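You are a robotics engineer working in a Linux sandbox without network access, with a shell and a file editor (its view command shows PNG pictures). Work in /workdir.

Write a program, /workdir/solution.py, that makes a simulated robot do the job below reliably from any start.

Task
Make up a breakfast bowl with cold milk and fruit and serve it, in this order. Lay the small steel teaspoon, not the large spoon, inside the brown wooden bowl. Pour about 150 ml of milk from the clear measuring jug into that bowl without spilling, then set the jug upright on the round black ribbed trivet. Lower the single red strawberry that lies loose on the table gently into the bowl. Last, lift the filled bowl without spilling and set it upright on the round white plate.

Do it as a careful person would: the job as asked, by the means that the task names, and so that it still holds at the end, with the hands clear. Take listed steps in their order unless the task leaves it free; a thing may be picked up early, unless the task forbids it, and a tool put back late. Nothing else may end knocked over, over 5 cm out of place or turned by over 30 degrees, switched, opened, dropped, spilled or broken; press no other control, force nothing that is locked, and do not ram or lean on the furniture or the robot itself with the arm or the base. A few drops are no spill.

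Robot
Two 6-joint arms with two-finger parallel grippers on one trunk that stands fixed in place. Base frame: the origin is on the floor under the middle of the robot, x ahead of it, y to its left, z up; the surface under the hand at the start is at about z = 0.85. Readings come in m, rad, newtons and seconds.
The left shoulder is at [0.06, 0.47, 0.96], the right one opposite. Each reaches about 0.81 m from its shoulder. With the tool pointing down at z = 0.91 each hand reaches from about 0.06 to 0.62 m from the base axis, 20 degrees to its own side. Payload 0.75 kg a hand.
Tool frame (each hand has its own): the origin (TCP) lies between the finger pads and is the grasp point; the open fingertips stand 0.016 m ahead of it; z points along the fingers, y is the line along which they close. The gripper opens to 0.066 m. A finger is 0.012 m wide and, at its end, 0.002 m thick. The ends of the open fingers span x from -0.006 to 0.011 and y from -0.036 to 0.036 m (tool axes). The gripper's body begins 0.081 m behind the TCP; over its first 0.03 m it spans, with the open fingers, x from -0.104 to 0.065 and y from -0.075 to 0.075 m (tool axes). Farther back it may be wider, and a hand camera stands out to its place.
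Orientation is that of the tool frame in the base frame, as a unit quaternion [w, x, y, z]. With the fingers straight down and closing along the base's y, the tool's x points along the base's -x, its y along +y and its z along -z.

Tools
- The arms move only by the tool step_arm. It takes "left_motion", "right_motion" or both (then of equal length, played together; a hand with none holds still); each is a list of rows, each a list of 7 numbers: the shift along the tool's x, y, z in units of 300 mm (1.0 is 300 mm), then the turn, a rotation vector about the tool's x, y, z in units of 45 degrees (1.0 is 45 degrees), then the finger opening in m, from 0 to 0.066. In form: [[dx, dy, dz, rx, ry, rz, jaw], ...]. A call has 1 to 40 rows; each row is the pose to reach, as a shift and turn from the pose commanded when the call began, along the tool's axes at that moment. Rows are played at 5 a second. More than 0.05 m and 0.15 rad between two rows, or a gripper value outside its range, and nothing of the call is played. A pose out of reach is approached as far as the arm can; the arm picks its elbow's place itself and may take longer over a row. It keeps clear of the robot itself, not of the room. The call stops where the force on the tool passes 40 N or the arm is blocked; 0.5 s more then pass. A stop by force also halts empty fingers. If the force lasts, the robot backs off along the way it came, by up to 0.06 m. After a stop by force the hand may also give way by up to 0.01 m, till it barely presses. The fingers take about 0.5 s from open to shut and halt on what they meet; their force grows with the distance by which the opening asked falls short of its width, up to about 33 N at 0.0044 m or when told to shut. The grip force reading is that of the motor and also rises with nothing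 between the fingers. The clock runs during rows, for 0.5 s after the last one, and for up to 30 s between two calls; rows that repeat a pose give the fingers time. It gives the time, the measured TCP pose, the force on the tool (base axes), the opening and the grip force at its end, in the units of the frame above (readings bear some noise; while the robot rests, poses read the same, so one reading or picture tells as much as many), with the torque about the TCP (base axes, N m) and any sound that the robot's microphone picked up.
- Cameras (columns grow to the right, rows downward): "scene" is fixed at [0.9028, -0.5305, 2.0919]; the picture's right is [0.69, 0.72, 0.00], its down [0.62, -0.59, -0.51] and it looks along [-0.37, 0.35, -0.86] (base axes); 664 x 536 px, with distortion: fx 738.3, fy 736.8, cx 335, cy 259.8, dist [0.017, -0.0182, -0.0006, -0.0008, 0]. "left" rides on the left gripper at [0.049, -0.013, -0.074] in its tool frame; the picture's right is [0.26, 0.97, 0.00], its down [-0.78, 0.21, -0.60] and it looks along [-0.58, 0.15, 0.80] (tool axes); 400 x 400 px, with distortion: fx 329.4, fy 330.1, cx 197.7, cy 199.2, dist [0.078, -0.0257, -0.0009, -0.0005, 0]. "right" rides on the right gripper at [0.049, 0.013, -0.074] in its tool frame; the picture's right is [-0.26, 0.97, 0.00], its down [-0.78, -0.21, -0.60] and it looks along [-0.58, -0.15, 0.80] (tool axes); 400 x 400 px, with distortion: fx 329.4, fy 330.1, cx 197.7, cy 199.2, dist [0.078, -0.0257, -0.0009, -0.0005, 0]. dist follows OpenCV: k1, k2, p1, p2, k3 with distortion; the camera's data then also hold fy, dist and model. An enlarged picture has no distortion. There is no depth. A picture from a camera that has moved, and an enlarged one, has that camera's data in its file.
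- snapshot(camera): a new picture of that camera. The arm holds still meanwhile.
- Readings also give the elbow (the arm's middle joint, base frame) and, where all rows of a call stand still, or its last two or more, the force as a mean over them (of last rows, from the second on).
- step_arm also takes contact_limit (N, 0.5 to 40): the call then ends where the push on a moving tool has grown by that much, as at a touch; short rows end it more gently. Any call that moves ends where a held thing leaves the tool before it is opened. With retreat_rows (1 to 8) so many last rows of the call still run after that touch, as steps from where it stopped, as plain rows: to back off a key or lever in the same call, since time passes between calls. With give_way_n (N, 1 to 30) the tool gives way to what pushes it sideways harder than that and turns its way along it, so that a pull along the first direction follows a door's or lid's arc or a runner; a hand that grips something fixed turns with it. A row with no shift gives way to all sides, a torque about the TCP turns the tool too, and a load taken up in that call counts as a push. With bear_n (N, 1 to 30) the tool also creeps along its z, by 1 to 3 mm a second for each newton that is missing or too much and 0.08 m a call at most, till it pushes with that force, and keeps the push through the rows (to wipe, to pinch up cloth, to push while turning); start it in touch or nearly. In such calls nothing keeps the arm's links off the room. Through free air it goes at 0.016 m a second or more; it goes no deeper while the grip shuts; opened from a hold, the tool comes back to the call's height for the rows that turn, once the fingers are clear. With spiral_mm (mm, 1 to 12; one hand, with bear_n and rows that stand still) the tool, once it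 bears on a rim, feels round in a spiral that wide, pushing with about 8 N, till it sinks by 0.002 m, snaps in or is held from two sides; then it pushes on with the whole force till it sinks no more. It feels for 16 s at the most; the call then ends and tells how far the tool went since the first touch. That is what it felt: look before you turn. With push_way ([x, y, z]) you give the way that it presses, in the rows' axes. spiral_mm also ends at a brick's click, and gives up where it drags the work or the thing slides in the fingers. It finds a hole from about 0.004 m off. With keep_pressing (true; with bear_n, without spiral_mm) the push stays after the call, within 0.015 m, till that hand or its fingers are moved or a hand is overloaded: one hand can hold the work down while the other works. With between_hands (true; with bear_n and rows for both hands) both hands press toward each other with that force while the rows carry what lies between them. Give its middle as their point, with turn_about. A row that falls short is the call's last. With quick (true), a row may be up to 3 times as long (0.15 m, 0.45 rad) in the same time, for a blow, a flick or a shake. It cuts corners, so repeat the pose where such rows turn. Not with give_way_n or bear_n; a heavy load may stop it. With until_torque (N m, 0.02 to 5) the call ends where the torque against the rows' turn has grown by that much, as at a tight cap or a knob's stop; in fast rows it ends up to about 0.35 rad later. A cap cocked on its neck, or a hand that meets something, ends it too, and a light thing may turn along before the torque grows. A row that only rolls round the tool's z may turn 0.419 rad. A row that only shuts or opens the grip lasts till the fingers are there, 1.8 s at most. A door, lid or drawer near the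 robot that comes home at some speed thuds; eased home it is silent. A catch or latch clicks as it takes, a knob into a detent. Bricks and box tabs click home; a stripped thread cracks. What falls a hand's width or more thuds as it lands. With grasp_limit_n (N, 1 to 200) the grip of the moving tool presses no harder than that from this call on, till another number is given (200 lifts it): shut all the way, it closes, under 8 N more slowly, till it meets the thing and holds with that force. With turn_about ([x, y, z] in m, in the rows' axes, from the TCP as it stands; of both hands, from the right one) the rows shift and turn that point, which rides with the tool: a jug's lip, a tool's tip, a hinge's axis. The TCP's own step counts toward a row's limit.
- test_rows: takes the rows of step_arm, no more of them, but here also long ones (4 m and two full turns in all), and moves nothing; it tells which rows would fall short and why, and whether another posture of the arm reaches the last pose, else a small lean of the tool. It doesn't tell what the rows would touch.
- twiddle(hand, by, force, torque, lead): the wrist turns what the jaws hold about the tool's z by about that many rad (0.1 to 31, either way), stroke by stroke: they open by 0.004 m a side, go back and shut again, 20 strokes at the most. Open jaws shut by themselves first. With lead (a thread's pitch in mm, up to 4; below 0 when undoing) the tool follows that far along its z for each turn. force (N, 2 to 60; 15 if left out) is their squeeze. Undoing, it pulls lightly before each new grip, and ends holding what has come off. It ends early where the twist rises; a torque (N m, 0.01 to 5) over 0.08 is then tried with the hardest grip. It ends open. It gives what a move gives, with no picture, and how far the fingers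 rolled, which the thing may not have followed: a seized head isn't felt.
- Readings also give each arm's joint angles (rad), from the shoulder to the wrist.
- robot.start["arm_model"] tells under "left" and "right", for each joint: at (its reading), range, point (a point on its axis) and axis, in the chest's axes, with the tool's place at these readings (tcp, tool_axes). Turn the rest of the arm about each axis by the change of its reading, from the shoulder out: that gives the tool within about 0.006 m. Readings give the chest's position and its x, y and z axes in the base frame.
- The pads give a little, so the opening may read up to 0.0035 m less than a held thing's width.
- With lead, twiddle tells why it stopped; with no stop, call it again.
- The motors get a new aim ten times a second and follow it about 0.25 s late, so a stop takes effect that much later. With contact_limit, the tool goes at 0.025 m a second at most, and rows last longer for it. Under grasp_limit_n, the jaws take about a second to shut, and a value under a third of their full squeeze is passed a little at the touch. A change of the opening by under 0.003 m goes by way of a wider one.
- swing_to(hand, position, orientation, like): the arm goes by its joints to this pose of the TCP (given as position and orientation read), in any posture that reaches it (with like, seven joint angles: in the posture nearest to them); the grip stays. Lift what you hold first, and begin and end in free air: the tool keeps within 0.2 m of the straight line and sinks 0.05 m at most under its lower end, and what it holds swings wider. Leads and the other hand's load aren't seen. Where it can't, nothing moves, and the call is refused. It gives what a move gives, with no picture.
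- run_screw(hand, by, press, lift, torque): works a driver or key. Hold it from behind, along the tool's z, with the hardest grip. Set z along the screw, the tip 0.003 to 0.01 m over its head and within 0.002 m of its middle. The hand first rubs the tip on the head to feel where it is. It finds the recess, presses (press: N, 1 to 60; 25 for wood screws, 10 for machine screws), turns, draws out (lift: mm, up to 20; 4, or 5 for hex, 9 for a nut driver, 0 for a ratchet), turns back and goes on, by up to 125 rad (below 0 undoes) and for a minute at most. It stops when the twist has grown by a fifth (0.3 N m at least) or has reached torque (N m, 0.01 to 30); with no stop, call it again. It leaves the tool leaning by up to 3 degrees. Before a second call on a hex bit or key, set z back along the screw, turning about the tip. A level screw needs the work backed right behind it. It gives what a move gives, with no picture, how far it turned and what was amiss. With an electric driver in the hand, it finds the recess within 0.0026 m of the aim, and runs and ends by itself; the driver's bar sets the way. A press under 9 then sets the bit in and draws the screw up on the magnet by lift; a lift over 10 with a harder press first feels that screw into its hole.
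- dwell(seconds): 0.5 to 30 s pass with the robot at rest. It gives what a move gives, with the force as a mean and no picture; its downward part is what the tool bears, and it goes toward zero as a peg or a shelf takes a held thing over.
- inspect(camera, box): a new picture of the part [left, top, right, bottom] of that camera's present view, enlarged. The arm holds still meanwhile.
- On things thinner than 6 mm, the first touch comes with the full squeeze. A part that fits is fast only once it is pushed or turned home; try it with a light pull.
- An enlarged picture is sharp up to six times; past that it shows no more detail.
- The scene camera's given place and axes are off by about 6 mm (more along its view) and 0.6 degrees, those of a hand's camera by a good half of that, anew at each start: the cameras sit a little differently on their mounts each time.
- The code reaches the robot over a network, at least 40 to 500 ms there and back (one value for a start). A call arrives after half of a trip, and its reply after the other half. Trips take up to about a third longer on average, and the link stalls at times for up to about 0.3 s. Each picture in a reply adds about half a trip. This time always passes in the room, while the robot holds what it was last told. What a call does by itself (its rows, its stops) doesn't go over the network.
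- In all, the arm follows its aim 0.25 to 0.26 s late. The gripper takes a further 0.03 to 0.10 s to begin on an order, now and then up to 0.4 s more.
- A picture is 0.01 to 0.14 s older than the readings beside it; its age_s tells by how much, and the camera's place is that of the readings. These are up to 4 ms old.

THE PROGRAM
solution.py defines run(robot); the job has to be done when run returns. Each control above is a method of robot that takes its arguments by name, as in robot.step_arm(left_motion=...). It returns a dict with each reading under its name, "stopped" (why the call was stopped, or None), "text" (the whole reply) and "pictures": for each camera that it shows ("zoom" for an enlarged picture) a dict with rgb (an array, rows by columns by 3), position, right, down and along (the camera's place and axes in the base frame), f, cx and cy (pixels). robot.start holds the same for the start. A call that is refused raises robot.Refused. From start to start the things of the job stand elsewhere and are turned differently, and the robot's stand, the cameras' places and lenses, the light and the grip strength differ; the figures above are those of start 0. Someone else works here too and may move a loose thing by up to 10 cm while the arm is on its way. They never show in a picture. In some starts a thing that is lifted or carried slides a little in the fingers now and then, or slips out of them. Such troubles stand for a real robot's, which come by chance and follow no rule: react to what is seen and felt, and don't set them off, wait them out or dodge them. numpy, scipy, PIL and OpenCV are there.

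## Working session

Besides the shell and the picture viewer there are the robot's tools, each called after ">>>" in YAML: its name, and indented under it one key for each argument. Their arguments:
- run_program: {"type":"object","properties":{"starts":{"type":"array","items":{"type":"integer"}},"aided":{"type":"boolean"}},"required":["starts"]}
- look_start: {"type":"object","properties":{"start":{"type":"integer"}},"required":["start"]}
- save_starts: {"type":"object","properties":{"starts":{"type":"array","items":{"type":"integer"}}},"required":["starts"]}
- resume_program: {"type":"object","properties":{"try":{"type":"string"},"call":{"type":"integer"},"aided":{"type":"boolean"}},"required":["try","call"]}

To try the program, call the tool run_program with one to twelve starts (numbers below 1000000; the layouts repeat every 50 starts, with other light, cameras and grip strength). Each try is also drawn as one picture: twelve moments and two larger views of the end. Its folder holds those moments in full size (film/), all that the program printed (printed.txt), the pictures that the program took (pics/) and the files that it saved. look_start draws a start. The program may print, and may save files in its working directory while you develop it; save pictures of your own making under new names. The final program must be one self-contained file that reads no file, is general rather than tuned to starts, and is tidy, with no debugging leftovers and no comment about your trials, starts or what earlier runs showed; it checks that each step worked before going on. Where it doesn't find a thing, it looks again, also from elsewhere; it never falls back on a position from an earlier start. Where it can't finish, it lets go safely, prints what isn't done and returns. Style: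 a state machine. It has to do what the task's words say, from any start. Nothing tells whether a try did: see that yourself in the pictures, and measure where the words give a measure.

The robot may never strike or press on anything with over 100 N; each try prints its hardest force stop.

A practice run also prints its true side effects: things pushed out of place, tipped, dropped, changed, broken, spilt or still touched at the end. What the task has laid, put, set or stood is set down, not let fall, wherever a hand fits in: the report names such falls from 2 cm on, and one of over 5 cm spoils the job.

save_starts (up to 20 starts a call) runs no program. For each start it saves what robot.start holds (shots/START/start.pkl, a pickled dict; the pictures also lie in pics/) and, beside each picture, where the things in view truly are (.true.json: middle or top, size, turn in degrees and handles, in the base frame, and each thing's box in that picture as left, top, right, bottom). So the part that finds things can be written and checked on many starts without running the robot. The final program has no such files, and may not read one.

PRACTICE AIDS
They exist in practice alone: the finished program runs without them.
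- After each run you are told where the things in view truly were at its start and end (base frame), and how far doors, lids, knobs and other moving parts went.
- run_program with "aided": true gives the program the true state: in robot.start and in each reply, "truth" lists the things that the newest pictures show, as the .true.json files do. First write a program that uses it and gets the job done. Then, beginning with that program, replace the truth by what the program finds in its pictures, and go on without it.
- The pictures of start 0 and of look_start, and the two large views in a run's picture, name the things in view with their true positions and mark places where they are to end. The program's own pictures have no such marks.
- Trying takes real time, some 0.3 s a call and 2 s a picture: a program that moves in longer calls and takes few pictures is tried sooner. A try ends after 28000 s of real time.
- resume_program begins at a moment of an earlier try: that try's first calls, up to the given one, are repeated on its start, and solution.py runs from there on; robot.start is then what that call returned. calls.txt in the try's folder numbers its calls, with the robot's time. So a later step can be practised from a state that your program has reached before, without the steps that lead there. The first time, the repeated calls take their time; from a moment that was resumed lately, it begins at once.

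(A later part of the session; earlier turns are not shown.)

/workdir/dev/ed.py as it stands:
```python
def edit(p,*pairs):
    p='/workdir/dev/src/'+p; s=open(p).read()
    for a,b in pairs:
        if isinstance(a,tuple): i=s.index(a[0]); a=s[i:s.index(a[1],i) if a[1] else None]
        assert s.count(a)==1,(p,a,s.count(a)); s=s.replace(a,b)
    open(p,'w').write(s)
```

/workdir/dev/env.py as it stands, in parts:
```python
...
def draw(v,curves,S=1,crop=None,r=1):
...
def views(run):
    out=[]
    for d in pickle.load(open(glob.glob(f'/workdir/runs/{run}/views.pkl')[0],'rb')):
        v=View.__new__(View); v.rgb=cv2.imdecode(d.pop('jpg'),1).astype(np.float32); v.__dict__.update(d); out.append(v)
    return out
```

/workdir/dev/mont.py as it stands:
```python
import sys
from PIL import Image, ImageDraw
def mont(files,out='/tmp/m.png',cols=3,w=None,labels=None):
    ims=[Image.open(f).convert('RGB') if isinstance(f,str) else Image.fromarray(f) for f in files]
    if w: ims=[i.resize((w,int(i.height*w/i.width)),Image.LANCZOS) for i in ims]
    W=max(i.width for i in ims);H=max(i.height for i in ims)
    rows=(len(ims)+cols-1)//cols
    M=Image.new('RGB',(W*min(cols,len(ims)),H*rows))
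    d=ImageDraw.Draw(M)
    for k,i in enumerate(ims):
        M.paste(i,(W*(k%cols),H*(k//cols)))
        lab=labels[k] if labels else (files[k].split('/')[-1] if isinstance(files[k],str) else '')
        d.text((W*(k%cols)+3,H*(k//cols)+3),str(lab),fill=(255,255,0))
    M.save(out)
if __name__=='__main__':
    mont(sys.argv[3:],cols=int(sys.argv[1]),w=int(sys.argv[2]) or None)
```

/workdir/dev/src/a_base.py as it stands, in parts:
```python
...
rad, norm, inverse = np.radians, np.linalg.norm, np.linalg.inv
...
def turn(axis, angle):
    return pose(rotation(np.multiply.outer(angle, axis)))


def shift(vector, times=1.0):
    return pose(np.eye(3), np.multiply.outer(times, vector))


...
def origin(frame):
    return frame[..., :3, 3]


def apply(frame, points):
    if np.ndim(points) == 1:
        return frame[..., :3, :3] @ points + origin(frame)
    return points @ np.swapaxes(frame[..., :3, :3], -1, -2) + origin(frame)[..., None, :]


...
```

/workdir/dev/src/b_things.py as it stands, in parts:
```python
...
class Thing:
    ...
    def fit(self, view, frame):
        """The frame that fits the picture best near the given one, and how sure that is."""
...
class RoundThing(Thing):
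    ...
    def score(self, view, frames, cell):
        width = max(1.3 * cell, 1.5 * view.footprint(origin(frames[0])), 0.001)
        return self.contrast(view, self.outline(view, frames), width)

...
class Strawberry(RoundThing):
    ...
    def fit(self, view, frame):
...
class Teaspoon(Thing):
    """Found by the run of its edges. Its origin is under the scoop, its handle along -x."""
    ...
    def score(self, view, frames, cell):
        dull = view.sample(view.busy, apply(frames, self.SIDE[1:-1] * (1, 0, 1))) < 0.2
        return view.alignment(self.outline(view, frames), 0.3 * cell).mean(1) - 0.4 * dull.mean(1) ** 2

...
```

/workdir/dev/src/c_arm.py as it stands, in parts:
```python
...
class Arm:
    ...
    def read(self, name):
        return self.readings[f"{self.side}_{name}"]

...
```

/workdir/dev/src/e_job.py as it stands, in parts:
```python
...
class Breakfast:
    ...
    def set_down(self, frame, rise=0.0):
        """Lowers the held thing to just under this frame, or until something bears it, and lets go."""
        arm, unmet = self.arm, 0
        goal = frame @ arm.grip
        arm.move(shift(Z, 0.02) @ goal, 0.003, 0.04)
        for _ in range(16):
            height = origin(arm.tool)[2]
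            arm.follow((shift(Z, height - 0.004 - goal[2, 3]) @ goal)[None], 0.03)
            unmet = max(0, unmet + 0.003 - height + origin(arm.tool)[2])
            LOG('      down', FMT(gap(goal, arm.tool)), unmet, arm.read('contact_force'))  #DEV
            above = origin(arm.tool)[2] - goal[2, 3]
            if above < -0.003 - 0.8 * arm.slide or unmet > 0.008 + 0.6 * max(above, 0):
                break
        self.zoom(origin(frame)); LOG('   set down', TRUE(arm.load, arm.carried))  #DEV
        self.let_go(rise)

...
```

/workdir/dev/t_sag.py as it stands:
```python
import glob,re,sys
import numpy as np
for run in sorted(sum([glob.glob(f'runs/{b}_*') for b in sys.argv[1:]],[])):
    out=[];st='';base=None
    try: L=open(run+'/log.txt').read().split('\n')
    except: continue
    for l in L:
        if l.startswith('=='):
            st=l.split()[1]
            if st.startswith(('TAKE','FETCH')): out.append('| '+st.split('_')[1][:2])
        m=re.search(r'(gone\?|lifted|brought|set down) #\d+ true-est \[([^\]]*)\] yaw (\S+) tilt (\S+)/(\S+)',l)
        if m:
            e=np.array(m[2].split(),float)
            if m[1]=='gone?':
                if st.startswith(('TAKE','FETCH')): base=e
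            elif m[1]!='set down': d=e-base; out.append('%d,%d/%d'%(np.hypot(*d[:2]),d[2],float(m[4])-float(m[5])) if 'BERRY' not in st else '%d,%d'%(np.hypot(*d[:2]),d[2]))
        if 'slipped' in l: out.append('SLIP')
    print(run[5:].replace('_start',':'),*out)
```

>>> run_program:
  starts: [10,128,130,124,135,114,111,36,109,147,125,101]
  aided: true

```text
start 10: the program ran to its end; ended at 388 s after 283 calls; force stops 0; side effects: none; picture: runs/019_start10/film.png
truly, at the start (base frame, m): teaspoon middle [0.267, 0.055, 0.857], turned 116.0 degrees; wooden bowl middle [0.429, 0.047, 0.882], turned 91.0 degrees; measuring jug middle [0.338, 0.265, 0.922], turned 176.0 degrees; trivet top [0.602, 0.326, 0.868], turned -145.0 degrees; strawberry middle [0.272, -0.216, 0.863], turned -37.0 degrees; side plate middle [0.474, -0.214, 0.86], turned 147.0 degrees; trivet middle [0.602, 0.326, 0.859], turned -145.0 degrees
truly, at the end (base frame, m): teaspoon middle [0.491, -0.232, 0.898], turned 132.0 degrees; wooden bowl middle [0.477, -0.222, 0.888], turned 60.0 degrees; measuring jug middle [0.619, 0.337, 0.94], turned 105.0 degrees; strawberry middle [0.449, -0.199, 0.883], turned 0.0 degrees; side plate middle [0.474, -0.214, 0.86], turned 147.0 degrees
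truly, parts that move: kitchen scale tare button slides from 0 (shut) to 2 (open) mm: -0 at the start, -0 to -0 on the way, -0 at the end; left hot plate heat dial turns from 210 (shut) to 0 (open) degrees: 210 at the start, 210 to 210 on the way, 210 at the end
Breakfast is served, with about 149 ml of milk.

start 128: the program ran to its end; ended at 504 s after 388 calls; force stops 0; side effects: none; picture: runs/019_start128/film.png
truly, at the start (base frame, m): teaspoon middle [0.31, -0.02, 0.857], turned -90.0 degrees; wooden bowl middle [0.519, 0.007, 0.882], turned -91.0 degrees; measuring jug middle [0.372, 0.235, 0.922], turned -31.0 degrees; trivet top [0.663, 0.236, 0.868], turned 53.0 degrees; strawberry middle [0.308, -0.148, 0.863], turned -3.0 degrees; side plate middle [0.512, -0.249, 0.86], turned 164.0 degrees; trivet middle [0.663, 0.236, 0.859], turned 53.0 degrees
truly, at the end (base frame, m): teaspoon middle [0.531, -0.236, 0.899], turned -143.0 degrees; wooden bowl middle [0.511, -0.25, 0.888], turned -111.0 degrees; measuring jug middle [0.672, 0.209, 0.94], turned -119.0 degrees; trivet top [0.663, 0.236, 0.868], turned 53.0 degrees; strawberry middle [0.487, -0.271, 0.882], turned 34.0 degrees; side plate middle [0.512, -0.249, 0.86], turned 164.0 degrees
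truly, parts that move: kitchen scale tare button slides from 0 (shut) to 2 (open) mm: -0 at the start, -0 to -0 on the way, -0 at the end; left hot plate heat dial turns from 210 (shut) to 0 (open) degrees: 210 at the start, 210 to 210 on the way, 210 at the end; right hot plate heat dial turns from 210 (shut) to 0 (open) degrees: 210 at the start, 210 to 210 on the way, 210 at the end
While trying to pour the milk: the jug slid in the fingers.
While trying to set the jug on the trivet: the jug slipped out of the fingers.
While trying to set the jug on the trivet: the jug slid in the fingers.
While trying to set the bowl on the plate: the wooden bowl slid in the fingers.
Breakfast is served, with about 159 ml of milk.

start 130: the program ran to its end; ended at 448 s after 328 calls; force stops 0; side effects: none; picture: runs/019_start130/film.png
truly, at the start (base frame, m): teaspoon middle [0.288, -0.028, 0.857], turned -33.0 degrees; wooden bowl middle [0.522, -0.032, 0.882], turned -168.0 degrees; measuring jug middle [0.315, 0.232, 0.922], turned 56.0 degrees; trivet top [0.556, 0.256, 0.868], turned -31.0 degrees; strawberry middle [0.263, -0.286, 0.863], turned 47.0 degrees; side plate middle [0.429, -0.28, 0.86], turned 172.0 degrees; trivet middle [0.556, 0.256, 0.859], turned -31.0 degrees
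truly, at the end (base frame, m): teaspoon middle [0.458, -0.294, 0.899], turned 176.0 degrees; wooden bowl middle [0.439, -0.275, 0.888], turned 159.0 degrees; measuring jug middle [0.574, 0.242, 0.94], turned 28.0 degrees; strawberry middle [0.402, -0.29, 0.884], turned -45.0 degrees; side plate middle [0.429, -0.281, 0.86], turned 172.0 degrees
truly, parts that move: kitchen scale tare button slides from 0 (shut) to 2 (open) mm: -0 at the start, -0 to -0 on the way, -0 at the end; left hot plate heat dial turns from 210 (shut) to 0 (open) degrees: 210 at the start, 210 to 210 on the way, 210 at the end; dial turns from 0 (shut) to 355 (open) degrees: 0 at the start, 0 to 0 on the way, 0 at the end; right hot plate heat dial turns from 210 (shut) to 0 (open) degrees: 210 at the start, 210 to 210 on the way, 210 at the end
While trying to set the bowl on the plate: the wooden bowl slid in the fingers.
While trying to set the bowl on the plate: the wooden bowl slipped out of the fingers.
While trying to set the bowl on the plate: the wooden bowl slid in the fingers.
Breakfast is served, with about 159 ml of milk.

start 124: the program ran to its end; ended at 390 s after 280 calls; force stops 0; side effects: none; picture: runs/019_start124/film.png
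truly, at the start (base frame, m): teaspoon middle [0.269, -0.037, 0.857], turned 62.0 degrees; wooden bowl middle [0.465, -0.013, 0.882], turned -80.0 degrees; measuring jug middle [0.292, 0.194, 0.922], turned 95.0 degrees; trivet top [0.601, 0.263, 0.868], turned 111.0 degrees; strawberry middle [0.326, -0.209, 0.863], turned -131.0 degrees; side plate middle [0.496, -0.225, 0.86], turned -3.0 degrees; trivet middle [0.601, 0.263, 0.859], turned 111.0 degrees
truly, at the end (base frame, m): teaspoon middle [0.507, -0.195, 0.9], turned -107.0 degrees; wooden bowl middle [0.498, -0.222, 0.888], turned -95.0 degrees; measuring jug middle [0.591, 0.259, 0.94], turned 118.0 degrees; trivet top [0.601, 0.263, 0.868], turned 111.0 degrees; strawberry middle [0.481, -0.261, 0.884], turned 70.0 degrees; side plate middle [0.496, -0.225, 0.86], turned -3.0 degrees
truly, parts that move: kitchen scale tare button slides from 0 (shut) to 2 (open) mm: -0 at the start, -0 to -0 on the way, -0 at the end
Breakfast is served, with about 155 ml of milk.

start 135: the program ran to its end; ended at 447 s after 349 calls; force stops 0; side effects: none; picture: runs/019_start135/film.png
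truly, at the start (base frame, m): teaspoon middle [0.318, 0.018, 0.857], turned 91.0 degrees; wooden bowl middle [0.447, 0.013, 0.882], turned 22.0 degrees; measuring jug middle [0.31, 0.277, 0.922], turned -19.0 degrees; trivet top [0.701, 0.232, 0.868], turned -156.0 degrees; strawberry middle [0.295, -0.159, 0.863], turned -60.0 degrees; side plate middle [0.485, -0.243, 0.86], turned -130.0 degrees
truly, at the end (base frame, m): teaspoon middle [0.489, -0.272, 0.901], turned 119.0 degrees; wooden bowl middle [0.484, -0.242, 0.888], turned 8.0 degrees; measuring jug middle [0.697, 0.242, 0.94], turned 106.0 degrees; trivet top [0.701, 0.232, 0.868], turned -156.0 degrees; strawberry middle [0.501, -0.217, 0.877], turned -118.0 degrees; side plate middle [0.485, -0.243, 0.86], turned -130.0 degrees
truly, parts that move: kitchen scale tare button slides from 0 (shut) to 2 (open) mm: -0 at the start, -0 to -0 on the way, -0 at the end; left hot plate heat dial turns from 210 (shut) to 0 (open) degrees: 210 at the start, 210 to 210 on the way, 210 at the end; right hot plate heat dial turns from 210 (shut) to 0 (open) degrees: 210 at the start, 210 to 210 on the way, 210 at the end; dial turns from 0 (shut) to 355 (open) degrees: 0 at the start, 0 to 0 on the way, 0 at the end
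While trying to lay the teaspoon in the bowl: the teaspoon has to be held in another way.
Breakfast is served, with about 149 ml of milk.

start 114: the program ran to its end; ended at 600 s after 347 calls; force stops 0; side effects: none; picture: runs/019_start114/film.png
truly, at the start (base frame, m): teaspoon middle [0.321, 0.01, 0.857], turned 134.0 degrees; wooden bowl middle [0.525, -0.014, 0.882], turned 87.0 degrees; measuring jug middle [0.406, 0.184, 0.922], turned -27.0 degrees; trivet top [0.678, 0.249, 0.868], turned 7.0 degrees; strawberry middle [0.342, -0.156, 0.863], turned -2.0 degrees; side plate middle [0.526, -0.332, 0.86], turned 18.0 degrees
truly, at the end (base frame, m): teaspoon middle [0.551, -0.332, 0.899], turned -171.0 degrees; wooden bowl middle [0.528, -0.333, 0.888], turned 56.0 degrees; measuring jug middle [0.685, 0.267, 0.94], turned 106.0 degrees; strawberry middle [0.498, -0.343, 0.881], turned 5.0 degrees; side plate middle [0.526, -0.332, 0.86], turned 18.0 degrees
truly, parts that move: kitchen scale tare button slides from 0 (shut) to 2 (open) mm: -0 at the start, -0 to -0 on the way, -0 at the end; left hot plate heat dial turns from 210 (shut) to 0 (open) degrees: 210 at the start, 210 to 210 on the way, 210 at the end
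While trying to pick up the teaspoon: the teaspoon is no longer where it was.
While trying to pour the milk: the jug slid in the fingers.
While trying to set the bowl on the plate: the wooden bowl slid in the fingers.
Breakfast is served, with about 140 ml of milk.

start 111: the program ran to its end; ended at 413 s after 328 calls; force stops 0; side effects: none; picture: runs/019_start111/film.png
truly, at the start (base frame, m): teaspoon middle [0.317, -0.046, 0.857], turned -120.0 degrees; wooden bowl middle [0.561, -0.03, 0.882], turned 178.0 degrees; measuring jug middle [0.347, 0.26, 0.922], turned 117.0 degrees; trivet top [0.731, 0.206, 0.868], turned -161.0 degrees; strawberry middle [0.338, -0.22, 0.863], turned 93.0 degrees; side plate middle [0.509, -0.319, 0.86], turned 85.0 degrees
truly, at the end (base frame, m): teaspoon middle [0.519, -0.356, 0.9], turned 145.0 degrees; wooden bowl middle [0.503, -0.333, 0.888], turned 142.0 degrees; measuring jug middle [0.734, 0.206, 0.94], turned 102.0 degrees; trivet top [0.731, 0.206, 0.868], turned -161.0 degrees; strawberry middle [0.529, -0.305, 0.877], turned 163.0 degrees; side plate middle [0.509, -0.319, 0.86], turned 85.0 degrees
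truly, parts that move: kitchen scale tare button slides from 0 (shut) to 2 (open) mm: -0 at the start, -0 to -0 on the way, -0 at the end; left hot plate heat dial turns from 210 (shut) to 0 (open) degrees: 210 at the start, 210 to 210 on the way, 210 at the end; right hot plate heat dial turns from 210 (shut) to 0 (open) degrees: 210 at the start, 210 to 210 on the way, 210 at the end
While trying to pour the milk: the jug slid in the fingers.
While trying to set the bowl on the plate: the wooden bowl slid in the fingers.
Breakfast is served, with about 157 ml of milk.

start 36: the program ran to its end; ended at 444 s after 309 calls; force stops 0; side effects: none; picture: runs/019_start36/film.png
truly, at the start (base frame, m): teaspoon middle [0.355, 0.0, 0.857], turned 173.0 degrees; wooden bowl middle [0.568, -0.048, 0.882], turned 76.0 degrees; measuring jug middle [0.356, 0.246, 0.922], turned -103.0 degrees; trivet top [0.612, 0.281, 0.868], turned 57.0 degrees; strawberry middle [0.29, -0.204, 0.863], turned -138.0 degrees; side plate middle [0.487, -0.281, 0.86], turned -7.0 degrees
truly, at the end (base frame, m): teaspoon middle [0.518, -0.285, 0.901], turned 164.0 degrees; wooden bowl middle [0.489, -0.277, 0.888], turned 2.0 degrees; measuring jug middle [0.601, 0.279, 0.94], turned -134.0 degrees; trivet top [0.612, 0.281, 0.868], turned 57.0 degrees; strawberry middle [0.469, -0.284, 0.887], turned 112.0 degrees; side plate middle [0.487, -0.281, 0.86], turned -7.0 degrees
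truly, parts that move: kitchen scale tare button slides from 0 (shut) to 2 (open) mm: -0 at the start, -0 to -0 on the way, -0 at the end; left hot plate heat dial turns from 210 (shut) to 0 (open) degrees: 210 at the start, 210 to 210 on the way, 210 at the end; right hot plate heat dial turns from 210 (shut) to 0 (open) degrees: 210 at the start, 210 to 210 on the way, 210 at the end
Breakfast is served, with about 157 ml of milk.

start 109: the program ran to its end; ended at 450 s after 292 calls; force stops 0; side effects: none; picture: runs/019_start109/film.png
truly, at the start (base frame, m): teaspoon middle [0.311, -0.078, 0.857], turned -100.0 degrees; wooden bowl middle [0.514, -0.011, 0.882], turned -123.0 degrees; measuring jug middle [0.359, 0.206, 0.922], turned 22.0 degrees; trivet top [0.612, 0.286, 0.868], turned -163.0 degrees; strawberry middle [0.305, -0.262, 0.863], turned 76.0 degrees; side plate middle [0.512, -0.282, 0.86], turned 166.0 degrees
truly, at the end (base frame, m): teaspoon middle [0.518, -0.252, 0.9], turned -122.0 degrees; wooden bowl middle [0.509, -0.278, 0.888], turned -149.0 degrees; measuring jug middle [0.624, 0.304, 0.94], turned 66.0 degrees; trivet top [0.612, 0.286, 0.868], turned -163.0 degrees; strawberry middle [0.491, -0.303, 0.88], turned 49.0 degrees; side plate middle [0.512, -0.282, 0.86], turned 166.0 degrees
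truly, parts that move: kitchen scale tare button slides from 0 (shut) to 2 (open) mm: -0 at the start, -0 to -0 on the way, -0 at the end; left hot plate heat dial turns from 210 (shut) to 0 (open) degrees: 210 at the start, 210 to 210 on the way, 210 at the end; dial turns from 0 (shut) to 355 (open) degrees: 0 at the start, 0 to 0 on the way, 0 at the end
Breakfast is served, with about 149 ml of milk.

start 147: the program ran to its end; ended at 360 s after 295 calls; force stops 0; side effects: none; picture: runs/019_start147/film.png
truly, at the start (base frame, m): teaspoon middle [0.262, 0.038, 0.857], turned 82.0 degrees; wooden bowl middle [0.43, 0.068, 0.882], turned 89.0 degrees; measuring jug middle [0.328, 0.311, 0.922], turned 127.0 degrees; trivet top [0.62, 0.313, 0.868], turned -124.0 degrees; strawberry middle [0.306, -0.2, 0.863], turned -65.0 degrees; side plate middle [0.449, -0.149, 0.86], turned -180.0 degrees; trivet middle [0.62, 0.313, 0.859], turned -124.0 degrees
truly, at the end (base frame, m): teaspoon middle [0.448, -0.165, 0.898], turned 93.0 degrees; wooden bowl middle [0.447, -0.144, 0.888], turned 77.0 degrees; measuring jug middle [0.62, 0.326, 0.94], turned 126.0 degrees; trivet top [0.62, 0.313, 0.868], turned -124.0 degrees; strawberry middle [0.444, -0.108, 0.882], turned 126.0 degrees; side plate middle [0.449, -0.149, 0.86], turned -180.0 degrees
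truly, parts that move: kitchen scale tare button slides from 0 (shut) to 2 (open) mm: -0 at the start, -0 to -0 on the way, -0 at the end; left hot plate heat dial turns from 210 (shut) to 0 (open) degrees: 210 at the start, 210 to 210 on the way, 210 at the end
Breakfast is served, with about 155 ml of milk.

start 125: the program ran to its end; ended at 501 s after 342 calls; force stops 0; side effects: none; picture: runs/019_start125/film.png
truly, at the start (base frame, m): teaspoon middle [0.342, 0.034, 0.857], turned 133.0 degrees; wooden bowl middle [0.557, 0.027, 0.882], turned 96.0 degrees; measuring jug middle [0.321, 0.214, 0.922], turned 104.0 degrees; trivet top [0.603, 0.274, 0.868], turned 151.0 degrees; strawberry middle [0.271, -0.137, 0.863], turned -171.0 degrees; side plate middle [0.409, -0.273, 0.86], turned -91.0 degrees; trivet middle [0.603, 0.274, 0.859], turned 151.0 degrees
truly, at the end (base frame, m): teaspoon middle [0.41, -0.301, 0.9], turned 94.0 degrees; wooden bowl middle [0.41, -0.273, 0.888], turned 58.0 degrees; measuring jug middle [0.598, 0.261, 0.94], turned -118.0 degrees; trivet top [0.603, 0.274, 0.868], turned 151.0 degrees; strawberry middle [0.415, -0.242, 0.88], turned -111.0 degrees; side plate middle [0.409, -0.273, 0.86], turned -91.0 degrees
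truly, parts that move: kitchen scale tare button slides from 0 (shut) to 2 (open) mm: -0 at the start, -0 to -0 on the way, -0 at the end; left hot plate heat dial turns from 210 (shut) to 0 (open) degrees: 210 at the start, 210 to 210 on the way, 210 at the end; right hot plate heat dial turns from 210 (shut) to 0 (open) degrees: 210 at the start, 210 to 210 on the way, 210 at the end
Breakfast is served, with about 149 ml of milk.

start 101: the program ran to its end; ended at 497 s after 321 calls; force stops 0; side effects: none; picture: runs/019_start101/film.png
truly, at the start (base frame, m): teaspoon middle [0.338, 0.037, 0.857], turned 177.0 degrees; wooden bowl middle [0.5, -0.029, 0.882], turned -90.0 degrees; measuring jug middle [0.364, 0.2, 0.922], turned -77.0 degrees; trivet top [0.706, 0.272, 0.868], turned 112.0 degrees; strawberry middle [0.318, -0.197, 0.863], turned -135.0 degrees; side plate middle [0.52, -0.312, 0.86], turned -134.0 degrees
truly, at the end (base frame, m): teaspoon middle [0.505, -0.346, 0.901], turned 122.0 degrees; wooden bowl middle [0.514, -0.311, 0.888], turned -122.0 degrees; measuring jug middle [0.693, 0.267, 0.94], turned -135.0 degrees; trivet top [0.706, 0.272, 0.868], turned 112.0 degrees; strawberry middle [0.505, -0.349, 0.88], turned 106.0 degrees; side plate middle [0.52, -0.312, 0.86], turned -134.0 degrees
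truly, parts that move: kitchen scale tare button slides from 0 (shut) to 2 (open) mm: -0 at the start, -0 to -0 on the way, -0 at the end; left hot plate heat dial turns from 210 (shut) to 0 (open) degrees: 210 at the start, 210 to 210 on the way, 210 at the end; right hot plate heat dial turns from 210 (shut) to 0 (open) degrees: 210 at the start, 210 to 210 on the way, 210 at the end
While trying to set the bowl on the plate: the wooden bowl slid in the fingers.
Breakfast is served, with about 149 ml of milk.
```

```bash
cd /workdir; cat > dev/t_down.py <<'EOF'
import re,glob,sys
for run in sorted(glob.glob(f'/workdir/runs/{sys.argv[1]}_*/log.txt')):
    out=[]
    for sec in open(run).read().split('== '):
        d=re.findall(r'down \[([^|]*)\|[^\]]*\] (\S+)',sec)
        t=re.findall(r'set down #\d+ true-est \[([^\]]*)\]',sec); o=re.findall(r'opened .*true-est \[([^\]]*)\]',sec)
        if 'slid in' in sec: out.append('SLID%.0f'%(1000*float(re.findall(r'hang (\S+)',sec)[-1])))
        if 'slipped' in sec: out.append('SLIP')
        if d and o: out.append('%s z%s u%.0f fall%d'%(sec.split()[0][-5:],d[-1][0].split()[2],1000*float(d[-1][1]),int(t[0].split()[2])-int(o[0].split()[2])))
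    print(run[23:-8],' | '.join(out))
EOF
python3 dev/t_down.py 019; python3 dev/t_sag.py 019; grep -E "pour |settled" runs/019_start114/log.txt | cut -c1-120
```

```text
10 SPOON z-5.1 u0 fall1 | D_JUG z-1.1 u10 fall1 | BERRY z-1.2 u10 fall15 | SERVE z0.1 u10 fall0
101 SPOON z-6.2 u4 fall2 | D_JUG z1.0 u11 fall1 | BERRY z-5.4 u6 fall6 | SLID37 | SERVE z-30.1 u0 fall13
109 SPOON z-3.9 u1 fall3 | D_JUG z-1.3 u11 fall-5 | BERRY z-1.3 u8 fall16 | SERVE z0.7 u10 fall0
111 SPOON z-5.8 u0 fall2 | SLID32 | D_JUG z-24.7 u8 fall2 | BERRY z-0.4 u9 fall24 | SLID32 | SERVE z-26.3 u9 fall3
114 SPOON z-3.5 u0 fall4 | SLID26 | D_JUG z-14.1 u11 fall2 | BERRY z-6.8 u5 fall6 | SLID19 | SERVE z-16.9 u7 fall5
124 SPOON z-7.3 u0 fall0 | D_JUG z0.4 u11 fall1 | BERRY z0.3 u10 fall16 | SERVE z-1.2 u9 fall0
125 SPOON z-5.8 u0 fall4 | D_JUG z6.0 u12 fall1 | _BOWL z-3.1 u4 fall0 | BERRY z-7.2 u0 fall12 | SERVE z-0.6 u8 fall0
128 SPOON z-7.9 u0 fall1 | SLID31 | SLIP | SLID36 | D_JUG z-12.7 u10 fall2 | BERRY z-8.5 u0 fall6 | SLID25 | SERVE z-11.8 u10 fall3
130 SPOON z-6.5 u0 fall1 | D_JUG z5.5 u12 fall1 | BERRY z-3.8 u0 fall12 | SLID23 | SLIP | SLID24 | SERVE z-18.8 u2 fall5
135 SPOON z-0.9 u9 fall0 | SPOON z-10.0 u1 fall6 | D_JUG z-2.0 u9 fall1 | BERRY z-10.0 u0 fall9 | SERVE z-3.7 u0 fall0
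147 SPOON z-6.0 u0 fall1 | D_JUG z2.3 u12 fall1 | BERRY z8.2 u14 fall21 | SERVE z-3.4 u3 fall0
36 SPOON z-5.4 u2 fall4 | D_JUG z-2.8 u9 fall0 | BERRY z-4.1 u6 fall10 | SERVE z-4.0 u5 fall0
019:10 | SP 1,0/0 5,-5/0 | JU 6,-12/7 12,-11/7 11,-10/6 | BE 1,0 4,-4 | BO 4,-6/4 1,-9/4
019:101 | SP 1,0/0 3,2/3 | JU 5,-4/2 5,-3/3 2,-5/3 | BE 1,0 3,-1 | BO 4,-29/11 2,-2/3
019:109 | SP 5,0/8 10,-4/-2 | JU 2,-9/4 3,-8/4 0,-8/4 | BE 2,0 4,-1 | BO 4,-3/2 8,-8/2
019:111 | SP 1,0/0 4,4/0 | JU 10,-5/4 15,27/3 14,23/1 | BE 2,0 19,4 | BO 7,-10/9 9,17/6
019:114 | SP | SP 2,0/12 6,0/4 | JU 7,-9/6 9,7/2 9,10/1 | BE 0,0 6,-1 | BO 3,-12/9 1,4/1
019:124 | SP 1,0/0 3,3/5 | JU 4,-6/5 11,-9/6 12,-9/5 | BE 2,0 1,-3 | BO 1,-6/5 5,-9/5
019:125 | SP 5,1/0 5,3/0 | JU 2,-4/1 1,-6/1 1,-9/2 | BE | BO 3,-3/5 6,-6/5 | BE 1,0 2,0 | BO 2,-2/4 5,-9/4
019:128 | SP 1,0/3 1,0/0 | JU 5,-5/3 8,7/1 SLIP | JU 8,-9/6 12,9/2 | BE 0,0 1,1 | BO 6,-12/8 5,5/2
019:130 | SP 0,0/0 1,0/1 | JU 5,-4/2 9,-14/10 14,-13/9 | BE 1,0 3,2 | BO 8,-7/4 SLIP | BO 5,-3/10 2,17/9
019:135 | SP 1,1/0 | SP 5,4/91 12,10/69 | JU 3,-9/5 4,-7/5 4,-7/5 | BE 1,0 3,1 | BO 1,-4/3 2,-7/3
019:147 | SP 3,0/5 3,-3/1 | JU 1,-5/2 1,-10/4 3,-9/4 | BE 2,0 1,0 | BO 2,-5/4 7,-6/4
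019:36 | SP 1,0/4 4,0/0 | JU 3,-4/2 8,-4/1 8,-1/2 | BE 1,1 1,0 | BO 3,-2/3 6,-4/3
   pour 52.5 ml 0 t 292.8 #79 true-est [26 -1 6] yaw 6 tilt 53/52.6
   pour 55.0 ml 0 t 296.4 #81 true-est [26 -2 5] yaw 6 tilt 55/55.1
   pour 57.5 ml 0 t 299.8 #83 true-est [25 -2 4] yaw 7 tilt 57/57.2
   pour 60.0 ml 0 t 303.2 #85 true-est [25 -4 4] yaw 7 tilt 59/60.0
   pour 62.5 ml 0 t 306.6 #87 true-est [26 -4 4] yaw 7 tilt 62/62.7
   pour 65.0 ml 20.6436 t 310.2 #89 true-est [26 -5 4] yaw 8 tilt 64/64.9
   pour 66.7653 ml 44.1413 t 313.9 #91 true-est [25 -4 3] yaw 8 tilt 66/66.6
   pour 68.3859 ml 70.7293 t 317.7 #93 true-est [25 -6 3] yaw 9 tilt 67/68.4
   pour 69.843 ml 89.1942 t 321.2 #95 true-est [25 -6 2] yaw 9 tilt 69/70.0
   pour 71.0591 ml 107.2077 t 324.6 #97 true-est [25 -7 2] yaw 9 tilt 69/70.9
   pour 71.915 ml 128.2499 t 328.0 #99 true-est [25 -6 2] yaw 10 tilt 70/71.8
   settled 140.2755
```

```bash
cd /workdir; awk '/== TAKE_BOWL/{p=1} p' runs/019_start101/log.txt | grep -v -E "present|step" | cut -c1-150 | tail -n +8
```

```text
   gone? #112 true-est [-1 8 1] yaw -90 tilt 0/0.0
   right look 73 err [1.4 -10.6 -1.3 | 1.0 1.8 0.2] new [0.8 0.0 -3.3 | -0.2 1.3 0.0] sd [1.2 1.3 2.7 | 1.1 1.1 0.2]
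   gone? #114 true-est [-1 8 1] yaw -90 tilt 0/0.0
   at grasp [-0.3 1.2 0.2 | 0.3 0.1 -0.1]
   width 0.0056 32.1
   lifted #115 true-est [1 4 -28] yaw -91 tilt 12/0.4 0.0059
== SERVE 435.8 cpu 60.2096 wall 1024.9564
   carry 0.2689 height 0.0415
   hang 0.0372 1.1771 0.695 [1.4 -10.9 -31.7 | -9.9 -1.3 0.0]
TROUBLE the wooden bowl slid in the fingers
   picture 117
== SERVE 440.4 cpu 60.9492 wall 1046.2377
   carry 0.2801 height 0.043
   hang 0.0054 1.2158 0.0 [0.3 -2.7 -4.6 | -2.0 -0.3 0.0]
   part [-0.4 1.4 4.0 | 1.0 -0.2 0.1] bend 1.312
   hang 0.0046 1.224 0.0 [-0.0 -2.7 -4.7 | -2.0 0.0 -0.0]
   part [-1.9 -0.4 2.9 | 1.2 -0.0 -0.2] bend 1.5977
   hang 0.0081 1.2464 0.0 [-1.2 -5.3 -7.2 | -3.9 0.9 -0.0]
   part [-1.3 -2.9 3.5 | 0.8 -0.6 -0.2] bend 1.7288
   hang 0.0063 1.1511 0.0 [-2.1 -5.0 -5.2 | -3.7 1.5 -0.0]
   brought #122 true-est [-3 8 -1] yaw -91 tilt 4/1.0 0.0056
   right look 55 err [1.5 -15.7 3.4 | 1.5 -0.6 -0.8] new [-2.1 -4.5 1.9 | 0.3 -0.4 -0.6] sd [8.4 11.2 17.2 | 3.4 3.1 1.9]
   gone? #124 true-est [-3 9 0] yaw -134 tilt 0/0.0
      down [1.1 0.9 15.3 | -0.0 -0.1 0.3] 0.001 [3.1, 0.8, 4.8]
      down [-0.0 0.6 11.4 | 0.1 0.0 0.1] 0.0001 [3.5, 0.0, 5.2]
      down [1.0 0.2 7.3 | 0.0 -0.2 -0.1] 0 [2.9, 0.6, 3.5]
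      down [0.7 -0.1 2.4 | 0.1 -0.1 -0.5] 0 [3.9, 0.9, 5.4]
      down [0.8 -0.6 -2.1 | 0.3 -0.4 -0.2] 0 [2.3, 0.1, 4.2]
      down [0.2 -1.0 -5.8 | 0.2 -0.2 -0.3] 0 [3.4, -1.6, 8.0]
      down [0.8 -2.0 -6.9 | -0.1 -0.5 -0.3] 0.0019 [2.7, -4.3, 10.9]
      down [2.1 -2.5 -8.9 | -0.2 -0.7 -0.3] 0.0029 [-5.9, -5.6, 10.3]
      down [2.1 -1.6 -10.4 | 0.1 -0.5 -0.4] 0.0044 [0.5, -5.0, 12.1]
      down [1.7 0.5 -12.1 | 0.4 -0.3 -0.2] 0.0057 [0.1, -5.8, 12.9]
      down [0.9 -0.5 -13.7 | -0.0 -0.2 -0.2] 0.0071 [2.6, -6.6, 17.2]
      down [0.2 1.7 -18.2 | 0.5 0.1 0.0] 0.0056 [4.8, -2.6, 16.0]
      down [-1.4 -0.0 -23.2 | 0.0 0.4 -0.1] 0.0036 [5.1, -5.5, 16.9]
      down [-2.3 1.0 -30.1 | -0.2 0.7 0.1] 0 [2.7, -4.5, 16.0]
   set down #125 true-est [-2 16 43] yaw -90 tilt 28/0.8
   opened [-11.0 -2.9 11.2 | -0.4 1.2 0.5] #126 true-est [-4 12 30] yaw -91 tilt 0/0.8
== CHECK_BOWL 482.9 cpu 63.9451 wall 1149.1338
   fit wooden bowl scene 0.6684 [ 0.518 -0.319  0.857] [-1.4 1.6 0.0 | 0.0 0.0 0.0] #127 true-est [-4 8 -0] yaw -92 tilt 0/0.0
```

```bash
cd /workdir; cat > dev/t_down2.py <<'EOF'
import re,glob,sys
for run in sorted(glob.glob(f'/workdir/runs/{sys.argv[1]}_*/log.txt')):
    slid=0
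    for sec in open(run).read().split('== '):
        if sec.startswith(('TAKE','FETCH')): slid=0
        if 'slid in' in sec: slid=1000*float(re.findall(r'hang (\S+)',sec)[-1])
        d=re.findall(r'down \[([^|]*)\|[^\]]*\] (\S+) \[.*, (\S+)\]',sec)
        t=re.findall(r'(?:brought|set down|opened).* true-est \[\S+ \S+ (\S+)\] yaw \S+ tilt (\d+)',sec)
        if d and (slid or sys.argv[2:] and sys.argv[2] in sec[:12]): print(run[14:-8],sec.split()[0],'slid %.0f'%slid,t,'\n    ',' '.join('%.0f:%.0f/%.0f'%(float(a.split()[2]),1000*float(b),float(c)) for a,b,c in d))
EOF
python3 dev/t_down2.py "01[789]"; python3 dev/t_down2.py 019 BERRY | grep -A1 BERRY
```

```text
017_start128 SERVE slid 23 [('14', '6'), ('15', '6'), ('12', '0')] 
     17:0/3 12:0/4 6:0/6 0:0/5 -5:0/4 -10:0/4 -14:0/8
017_start130 SERVE slid 19 [('3', '2'), ('10', '4'), ('8', '0')] 
     15:0/5 9:0/5 4:0/5 -1:0/5 -5:0/9 -6:2/14 -6:5/18 -6:7/14 -8:8/21
018_start10 STAND_JUG slid 37 [('18', '5'), ('20', '5'), ('17', '0')] 
     13:0/6 7:0/5 2:0/6 -4:0/4 -11:0/3 -17:0/6 -18:1/6
018_start138 SERVE slid 19 [('3', '1'), ('8', '3'), ('7', '0')] 
     16:0/4 12:0/4 8:0/4 4:0/4 -1:0/5 -6:0/4 -6:2/10 -7:5/14 -7:7/17 -8:9/19
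019_start101 SERVE slid 37 [('-1', '4'), ('43', '28'), ('30', '0')] 
     15:1/5 11:0/5 7:0/4 2:0/5 -2:0/4 -6:0/8 -7:2/11 -9:3/10 -10:4/12 -12:6/13 -14:7/17 -18:6/16 -23:4/17 -30:0/16
019_start111 STAND_JUG slid 32 [('23', '2'), ('26', '4'), ('24', '0')] 
     17:0/3 10:0/4 3:0/2 -5:0/2 -14:0/3 -21:0/3 -24:0/6 -24:3/6 -24:6/8 -25:8/9
019_start111 SERVE slid 32 [('18', '7'), ('28', '6'), ('25', '0')] 
     15:0/4 10:0/5 6:0/4 1:0/4 -4:0/4 -8:0/4 -13:0/5 -17:0/3 -20:0/6 -22:1/7 -24:3/10 -24:5/12 -26:7/12 -26:9/16
019_start114 STAND_JUG slid 26 [('10', '2'), ('15', '4'), ('13', '0')] 
     17:0/3 8:0/0 2:0/4 -5:0/2 -10:0/4 -11:2/6 -12:3/6 -12:6/8 -15:7/7 -14:11/10
019_start114 SERVE slid 19 [('5', '2'), ('21', '10'), ('16', '0')] 
     14:0/5 10:0/4 5:0/6 -2:0/3 -6:0/7 -7:2/9 -8:3/12 -10:4/9 -11:7/16 -14:7/16 -17:7/18
019_start128 STAND_JUG slid 36 [('8', '3'), ('14', '3'), ('12', '0')] 
     17:0/-6 18:4/-2 17:7/-0 16:8/2 15:11/2 9:8/-4 7:9/4 -1:3/0 -6:2/-1 -9:1/5 -10:3/5 -11:6/2 -12:8/11 -13:10/9
019_start128 SERVE slid 25 [('6', '3'), ('14', '6'), ('11', '0')] 
     17:0/4 10:0/5 5:0/4 -2:0/3 -6:0/6 -8:2/8 -9:3/9 -11:5/8 -11:8/17 -12:10/17
019_start130 SERVE slid 24 [('22', '10'), ('23', '10'), ('18', '0')] 
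     17:0/3 12:0/4 6:0/3 2:0/4 -3:0/4 -7:0/3 -14:0/2 -17:0/4 -19:2/8
019_start10 LOWER_BERRY slid 0 [('-4', '21'), ('0', '57'), ('-15', '48')] 
     23:4/1 24:8/-5 24:11/-3 22:12/1 20:13/6 13:9/5 12:11/4 11:13/7 1:6/5 -1:7/9 -1:10/9
019_start101 LOWER_BERRY slid 0 [('-1', '21'), ('0', '14'), ('-6', '34')] 
     19:4/3 15:2/-4 13:4/3 13:6/6 11:7/6 7:6/-1 5:8/6 1:7/4 -2:7/7 -5:6/8
--
019_start109 LOWER_BERRY slid 0 [('-1', '21'), ('2', '28'), ('-14', '44')] 
     11:0/3 6:0/4 -1:0/5 -1:2/12 -1:5/12 -1:8/11
--
019_start111 LOWER_BERRY slid 0 [('4', '21'), ('2', '15'), ('-22', '98')] 
     17:1/-0 12:0/0 9:0/4 9:3/2 9:6/-1 9:9/1 7:10/2 0:7/4 -0:9/7
--
019_start114 LOWER_BERRY slid 0 [('-1', '21'), ('-3', '58'), ('-9', '40')] 
     23:5/4 20:4/1 17:5/0 17:8/7 12:6/2 8:5/3 6:6/7 3:6/5 0:6/6 -3:6/7 -7:5/7
--
019_start124 LOWER_BERRY slid 0 [('-3', '19'), ('4', '13'), ('-12', '108')] 
     13:0/4 11:0/5 5:0/-2 3:1/14 3:4/15 2:6/14 1:8/8 0:10/18
019_start125 LOWER_BERRY slid 0 [('-0', '21'), ('1', '49'), ('-11', '34')] 
     12:0/2 9:0/4 5:0/6 -1:0/4 -7:0/6
--
019_start128 LOWER_BERRY slid 0 [('1', '22'), ('-2', '58'), ('-8', '36')] 
     9:0/2 7:1/4 4:0/5 1:1/7 -0:3/8 -8:0/6
--
019_start130 LOWER_BERRY slid 0 [('2', '19'), ('-0', '26'), ('-12', '35')] 
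     11:0/3 8:0/5 3:0/6 -4:0/6
--
019_start135 LOWER_BERRY slid 0 [('1', '21'), ('0', '22'), ('-9', '33')] 
     13:0/2 9:0/2 6:1/5 -2:0/3 -10:0/5
019_start147 LOWER_BERRY slid 0 [('0', '22'), ('-2', '25'), ('-23', '129')] 
     21:3/1 21:6/1 21:9/-4 22:12/0 19:13/1 19:16/6 14:14/6 11:14/3 8:14/7
019_start36 LOWER_BERRY slid 0 [('-0', '20'), ('6', '25'), ('-4', '66')] 
     21:4/-2 16:2/-2 14:3/-2 11:3/3 11:6/-3 10:8/-1 7:8/1 6:10/7 2:9/4 -4:6/6
```

```bash
cd /workdir; cat > /tmp/e1.py <<'EOF'
exec(open('dev/ed.py').read())
edit('e_job.py',("""            unmet = max(0, unmet + 0.003 - height + origin(arm.tool)[2])
""","""            sunk, above = height - origin(arm.tool)[2], origin(arm.tool)[2] - goal[2, 3]
            unmet = max(0, unmet + 0.003 - sunk)
"""),("""            above = origin(arm.tool)[2] - goal[2, 3]
            if above < -0.003 - 0.8 * arm.slide or unmet > 0.008 + 0.6 * max(above, 0):
""","""            borne = sunk < 0.0024 and unmet > np.interp(above, [-0.008, 0, 0.02], [0.0025, 0.008, 0.02])
            if borne or above < -0.003 - min(0.8 * arm.slide, 0.02):
"""))
EOF
python3 /tmp/e1.py; grep -n -E "^==|TROUBLE|opened|lifted|brought|set down|width|plan |STOP|fit teas|picture" runs/019_start135/log.txt | cut -c1-150 | sed -e 's/ cpu.*//' | head -32
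```

```text
1:== SURVEY 0.0
4:== CHECK_SPOON 10.4
10:   fit teaspoon scene 0.4993 [0.308 0.068 0.85 ] [3.4 20.0 0.0 | 0.0 0.0 90.6] #11 true-est [9 -4 0] yaw 0 tilt 0/0.0
11:   fit teaspoon scene 0.2037 [ 0.604 -0.236  0.85 ] [-42.0 -21.0 0.0 | 0.0 0.0 -39.9] #12 true-est [-250 224 0] yaw 131 tilt 0/0.0
12:   fit teaspoon scene 0.2957 [ 0.652 -0.285  0.85 ] [6.0 -18.0 0.0 | 0.0 0.0 169.5] #13 true-est [-379 312 0] yaw -79 tilt 0/0.0
13:   fit teaspoon scene 0.4271 [ 0.87  -0.015  0.85 ] [20.6 3.0 0.0 | 0.0 0.0 87.3] #14 true-est [-550 79 0] yaw 4 tilt 0/0.0
14:   fit teaspoon scene 0.4235 [ 0.858 -0.255  0.85 ] [8.6 14.0 0.0 | 0.0 0.0 -84.0] #15 true-est [-535 227 0] yaw 175 tilt 0/0.0
15:   fit teaspoon scene 0.1613 [0.444 0.009 0.864] [5.6 -5.4 14.1 | 18.1 28.5 -63.0] #16 true-est [-111 -23 -37] yaw 156 tilt 0/32.1
16:   fit teaspoon scene 0.1858 [0.684 0.226 0.868] [-8.4 -3.0 18.0 | -0.0 -0.0 -157.5] #17 true-est [-408 -225 -18] yaw -111 tilt 0/0.0
17:   fit teaspoon scene 0.1159 [ 0.464 -0.258  0.859] [-9.2 -17.4 8.6 | -8.0 5.4 111.7] #18 true-est [-163 317 -15] yaw -21 tilt 0/8.2
18:== TAKE_SPOON 10.4
19:   plan 0.5254 left lean 0.0 cam up -0.0 [-1.058  0.635  1.034  0.019  1.504 -2.597]
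47:   width 0.0053 33.0
49:   lifted #26 true-est [9 -3 1] yaw -1 tilt 1/0.6 0.0053
50:== LAY_SPOON 56.4
76:   set down #29 true-est [8 -3 1] yaw 0 tilt 2/0.6
78:   opened [-3.8 3.9 3.7 | 1.9 1.3 0.1] #30 true-est [8 -3 1] yaw 0 tilt 0/0.6
79:TROUBLE the teaspoon has to be held in another way
80:   picture 31
81:== CHECK_SPOON 74.7
88:   fit teaspoon scene 0.4671 [0.32  0.078 0.85 ] [10.6 12.0 0.0 | 0.0 0.0 -3.7] #33 true-est [0 -15 0] yaw 4 tilt 0/0.0
89:== TAKE_SPOON 85.2
90:   plan 1.4145 left lean 15.0 cam up 0.2588 [-0.939  0.416  1.436 -0.166  1.13  -2.345]
114:   width 0.0018 33.4
117:   lifted #41 true-est [5 -15 4] yaw 9 tilt 92/0.3 0.0018
118:== LAY_SPOON 116.4
128:   brought #42 true-est [12 -12 10] yaw 9 tilt 96/26.9 0.0018
161:   set down #45 true-est [13 -11 10] yaw 10 tilt 96/27.0
163:   opened [-0.9 2.0 29.6 | 1.4 1.3 0.1] #46 true-est [9 -10 4] yaw 13 tilt 37/27.0
164:== CHECK_SPOON 150.1
171:   fit teaspoon scene 0.5987 [ 0.485 -0.012  0.864] [-3.6 -11.4 0.4 | -1.8 -1.3 8.6] #48 true-est [10 -4 0] yaw 4 tilt 37/32.0
172:== CHECK_JUG 160.8
```

```bash
cd /workdir; sed -n '44,58p' runs/019_start135/log.txt | cut -c1-170; grep -B32 "another way" runs/017_start128/log.txt | grep -v -E "down|step" | cut -c1-170; cat > /tmp/t.py <<'EOF'
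exec(open('/workdir/dev/env.py').read())
V=views('019_start135'); s=Teaspoon(); ims=[]
for n in (11,33):
    v=V[n]; F=shift((0.308,0.068,.85))@turn(Z,rad(90.6)); G,sure=s.fit(v,F); print(origin(G),sure,s.score(v,np.array([F,G]),.0004),s.score(v,np.array([F,G]),.003))
    ims+=[draw(v,[(apply(G,s.OUTLINE),(255,0,0))],crop=40,r=0),draw(v,[(apply(G,s.OUTLINE),(255,0,0)),(apply(F,s.OUTLINE),(0,255,0))],crop=40)]
mont(ims,cols=4,w=400)
EOF
python3 /tmp/t.py
```

```text
   present teaspoon 400 share 0.7838 ratio 1.2646
   present teaspoon 536 share 0.6785 ratio 1.6064
   at grasp [-0.4 -1.2 -0.9 | -0.0 -0.0 0.1]
   width 0.0053 33.0
      step left [0.309 0.017 0.904] [-0.8 1.4 -4.7 | 0.5 0.2 -0.1] [-1.1, 1.7, -8.5]
   lifted #26 true-est [9 -3 1] yaw -1 tilt 1/0.6 0.0053
== LAY_SPOON 56.4 cpu 14.4097 wall 99.2874
   present plate 536 share 1.0 ratio 2.9217
   present trivet 536 share 1.0 ratio 2.121
   present wooden bowl 536 share 1.0 ratio 0.1699
   fit wooden bowl scene 0.0562 [ 0.464 -0.012  0.85 ] [25.0 -26.7 0.0 | 0.0 0.0 0.0] #27 true-est [40 -2 1] yaw 23 tilt 0/0.0
   fit wooden bowl scene 0.7398 [ 0.495 -0.013  0.85 ] [0.7 1.0 0.0 | 0.0 0.0 0.0] #28 true-est [9 -1 1] yaw 23 tilt 0/0.0
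   present jug 536 share 1.0 ratio 1.9802
   present strawberry 536 share 1.0 ratio 1.1494
      step left [0.309 0.017 0.889] [1.0 -2.5 7.8 | -1.1 -0.7 0.0] [4.8, -7.6, 4.6]
   lifted #45 true-est [-14 -3 2] yaw -0 tilt 1/0.3 0.0056
== LAY_SPOON 102.9 cpu 23.1543 wall 167.6596
   present plate 536 share 1.0 ratio 2.8518
   present trivet 536 share 1.0 ratio 1.9105
   present wooden bowl 536 share 1.0 ratio 0.1736
   fit wooden bowl scene 0.0545 [0.562 0.038 0.85 ] [28.3 31.4 0.0 | 0.0 0.0 0.0] #46 true-est [-37 36 1] yaw -92 tilt 0/0.0
   fit wooden bowl scene 0.7204 [0.54  0.072 0.85 ] [3.7 2.3 0.0 | 0.0 0.0 0.0] #47 true-est [-15 2 1] yaw -92 tilt 0/0.0
   present jug 536 share 1.0 ratio 1.4735
   present strawberry 536 share 1.0 ratio 1.0126
   opened [-3.9 -10.6 -2.6 | -2.6 1.4 0.2] #49 true-est [-15 -3 3] yaw 1 tilt 0/0.7
TROUBLE the teaspoon has to be held in another way
[0.308 0.067 0.85 ] 0.49424441005267905 [0.639 0.696] [0.584 0.605]
[0.315 0.07  0.85 ] 0.5045601047021333 [0.576 0.676] [0.559 0.617]
```

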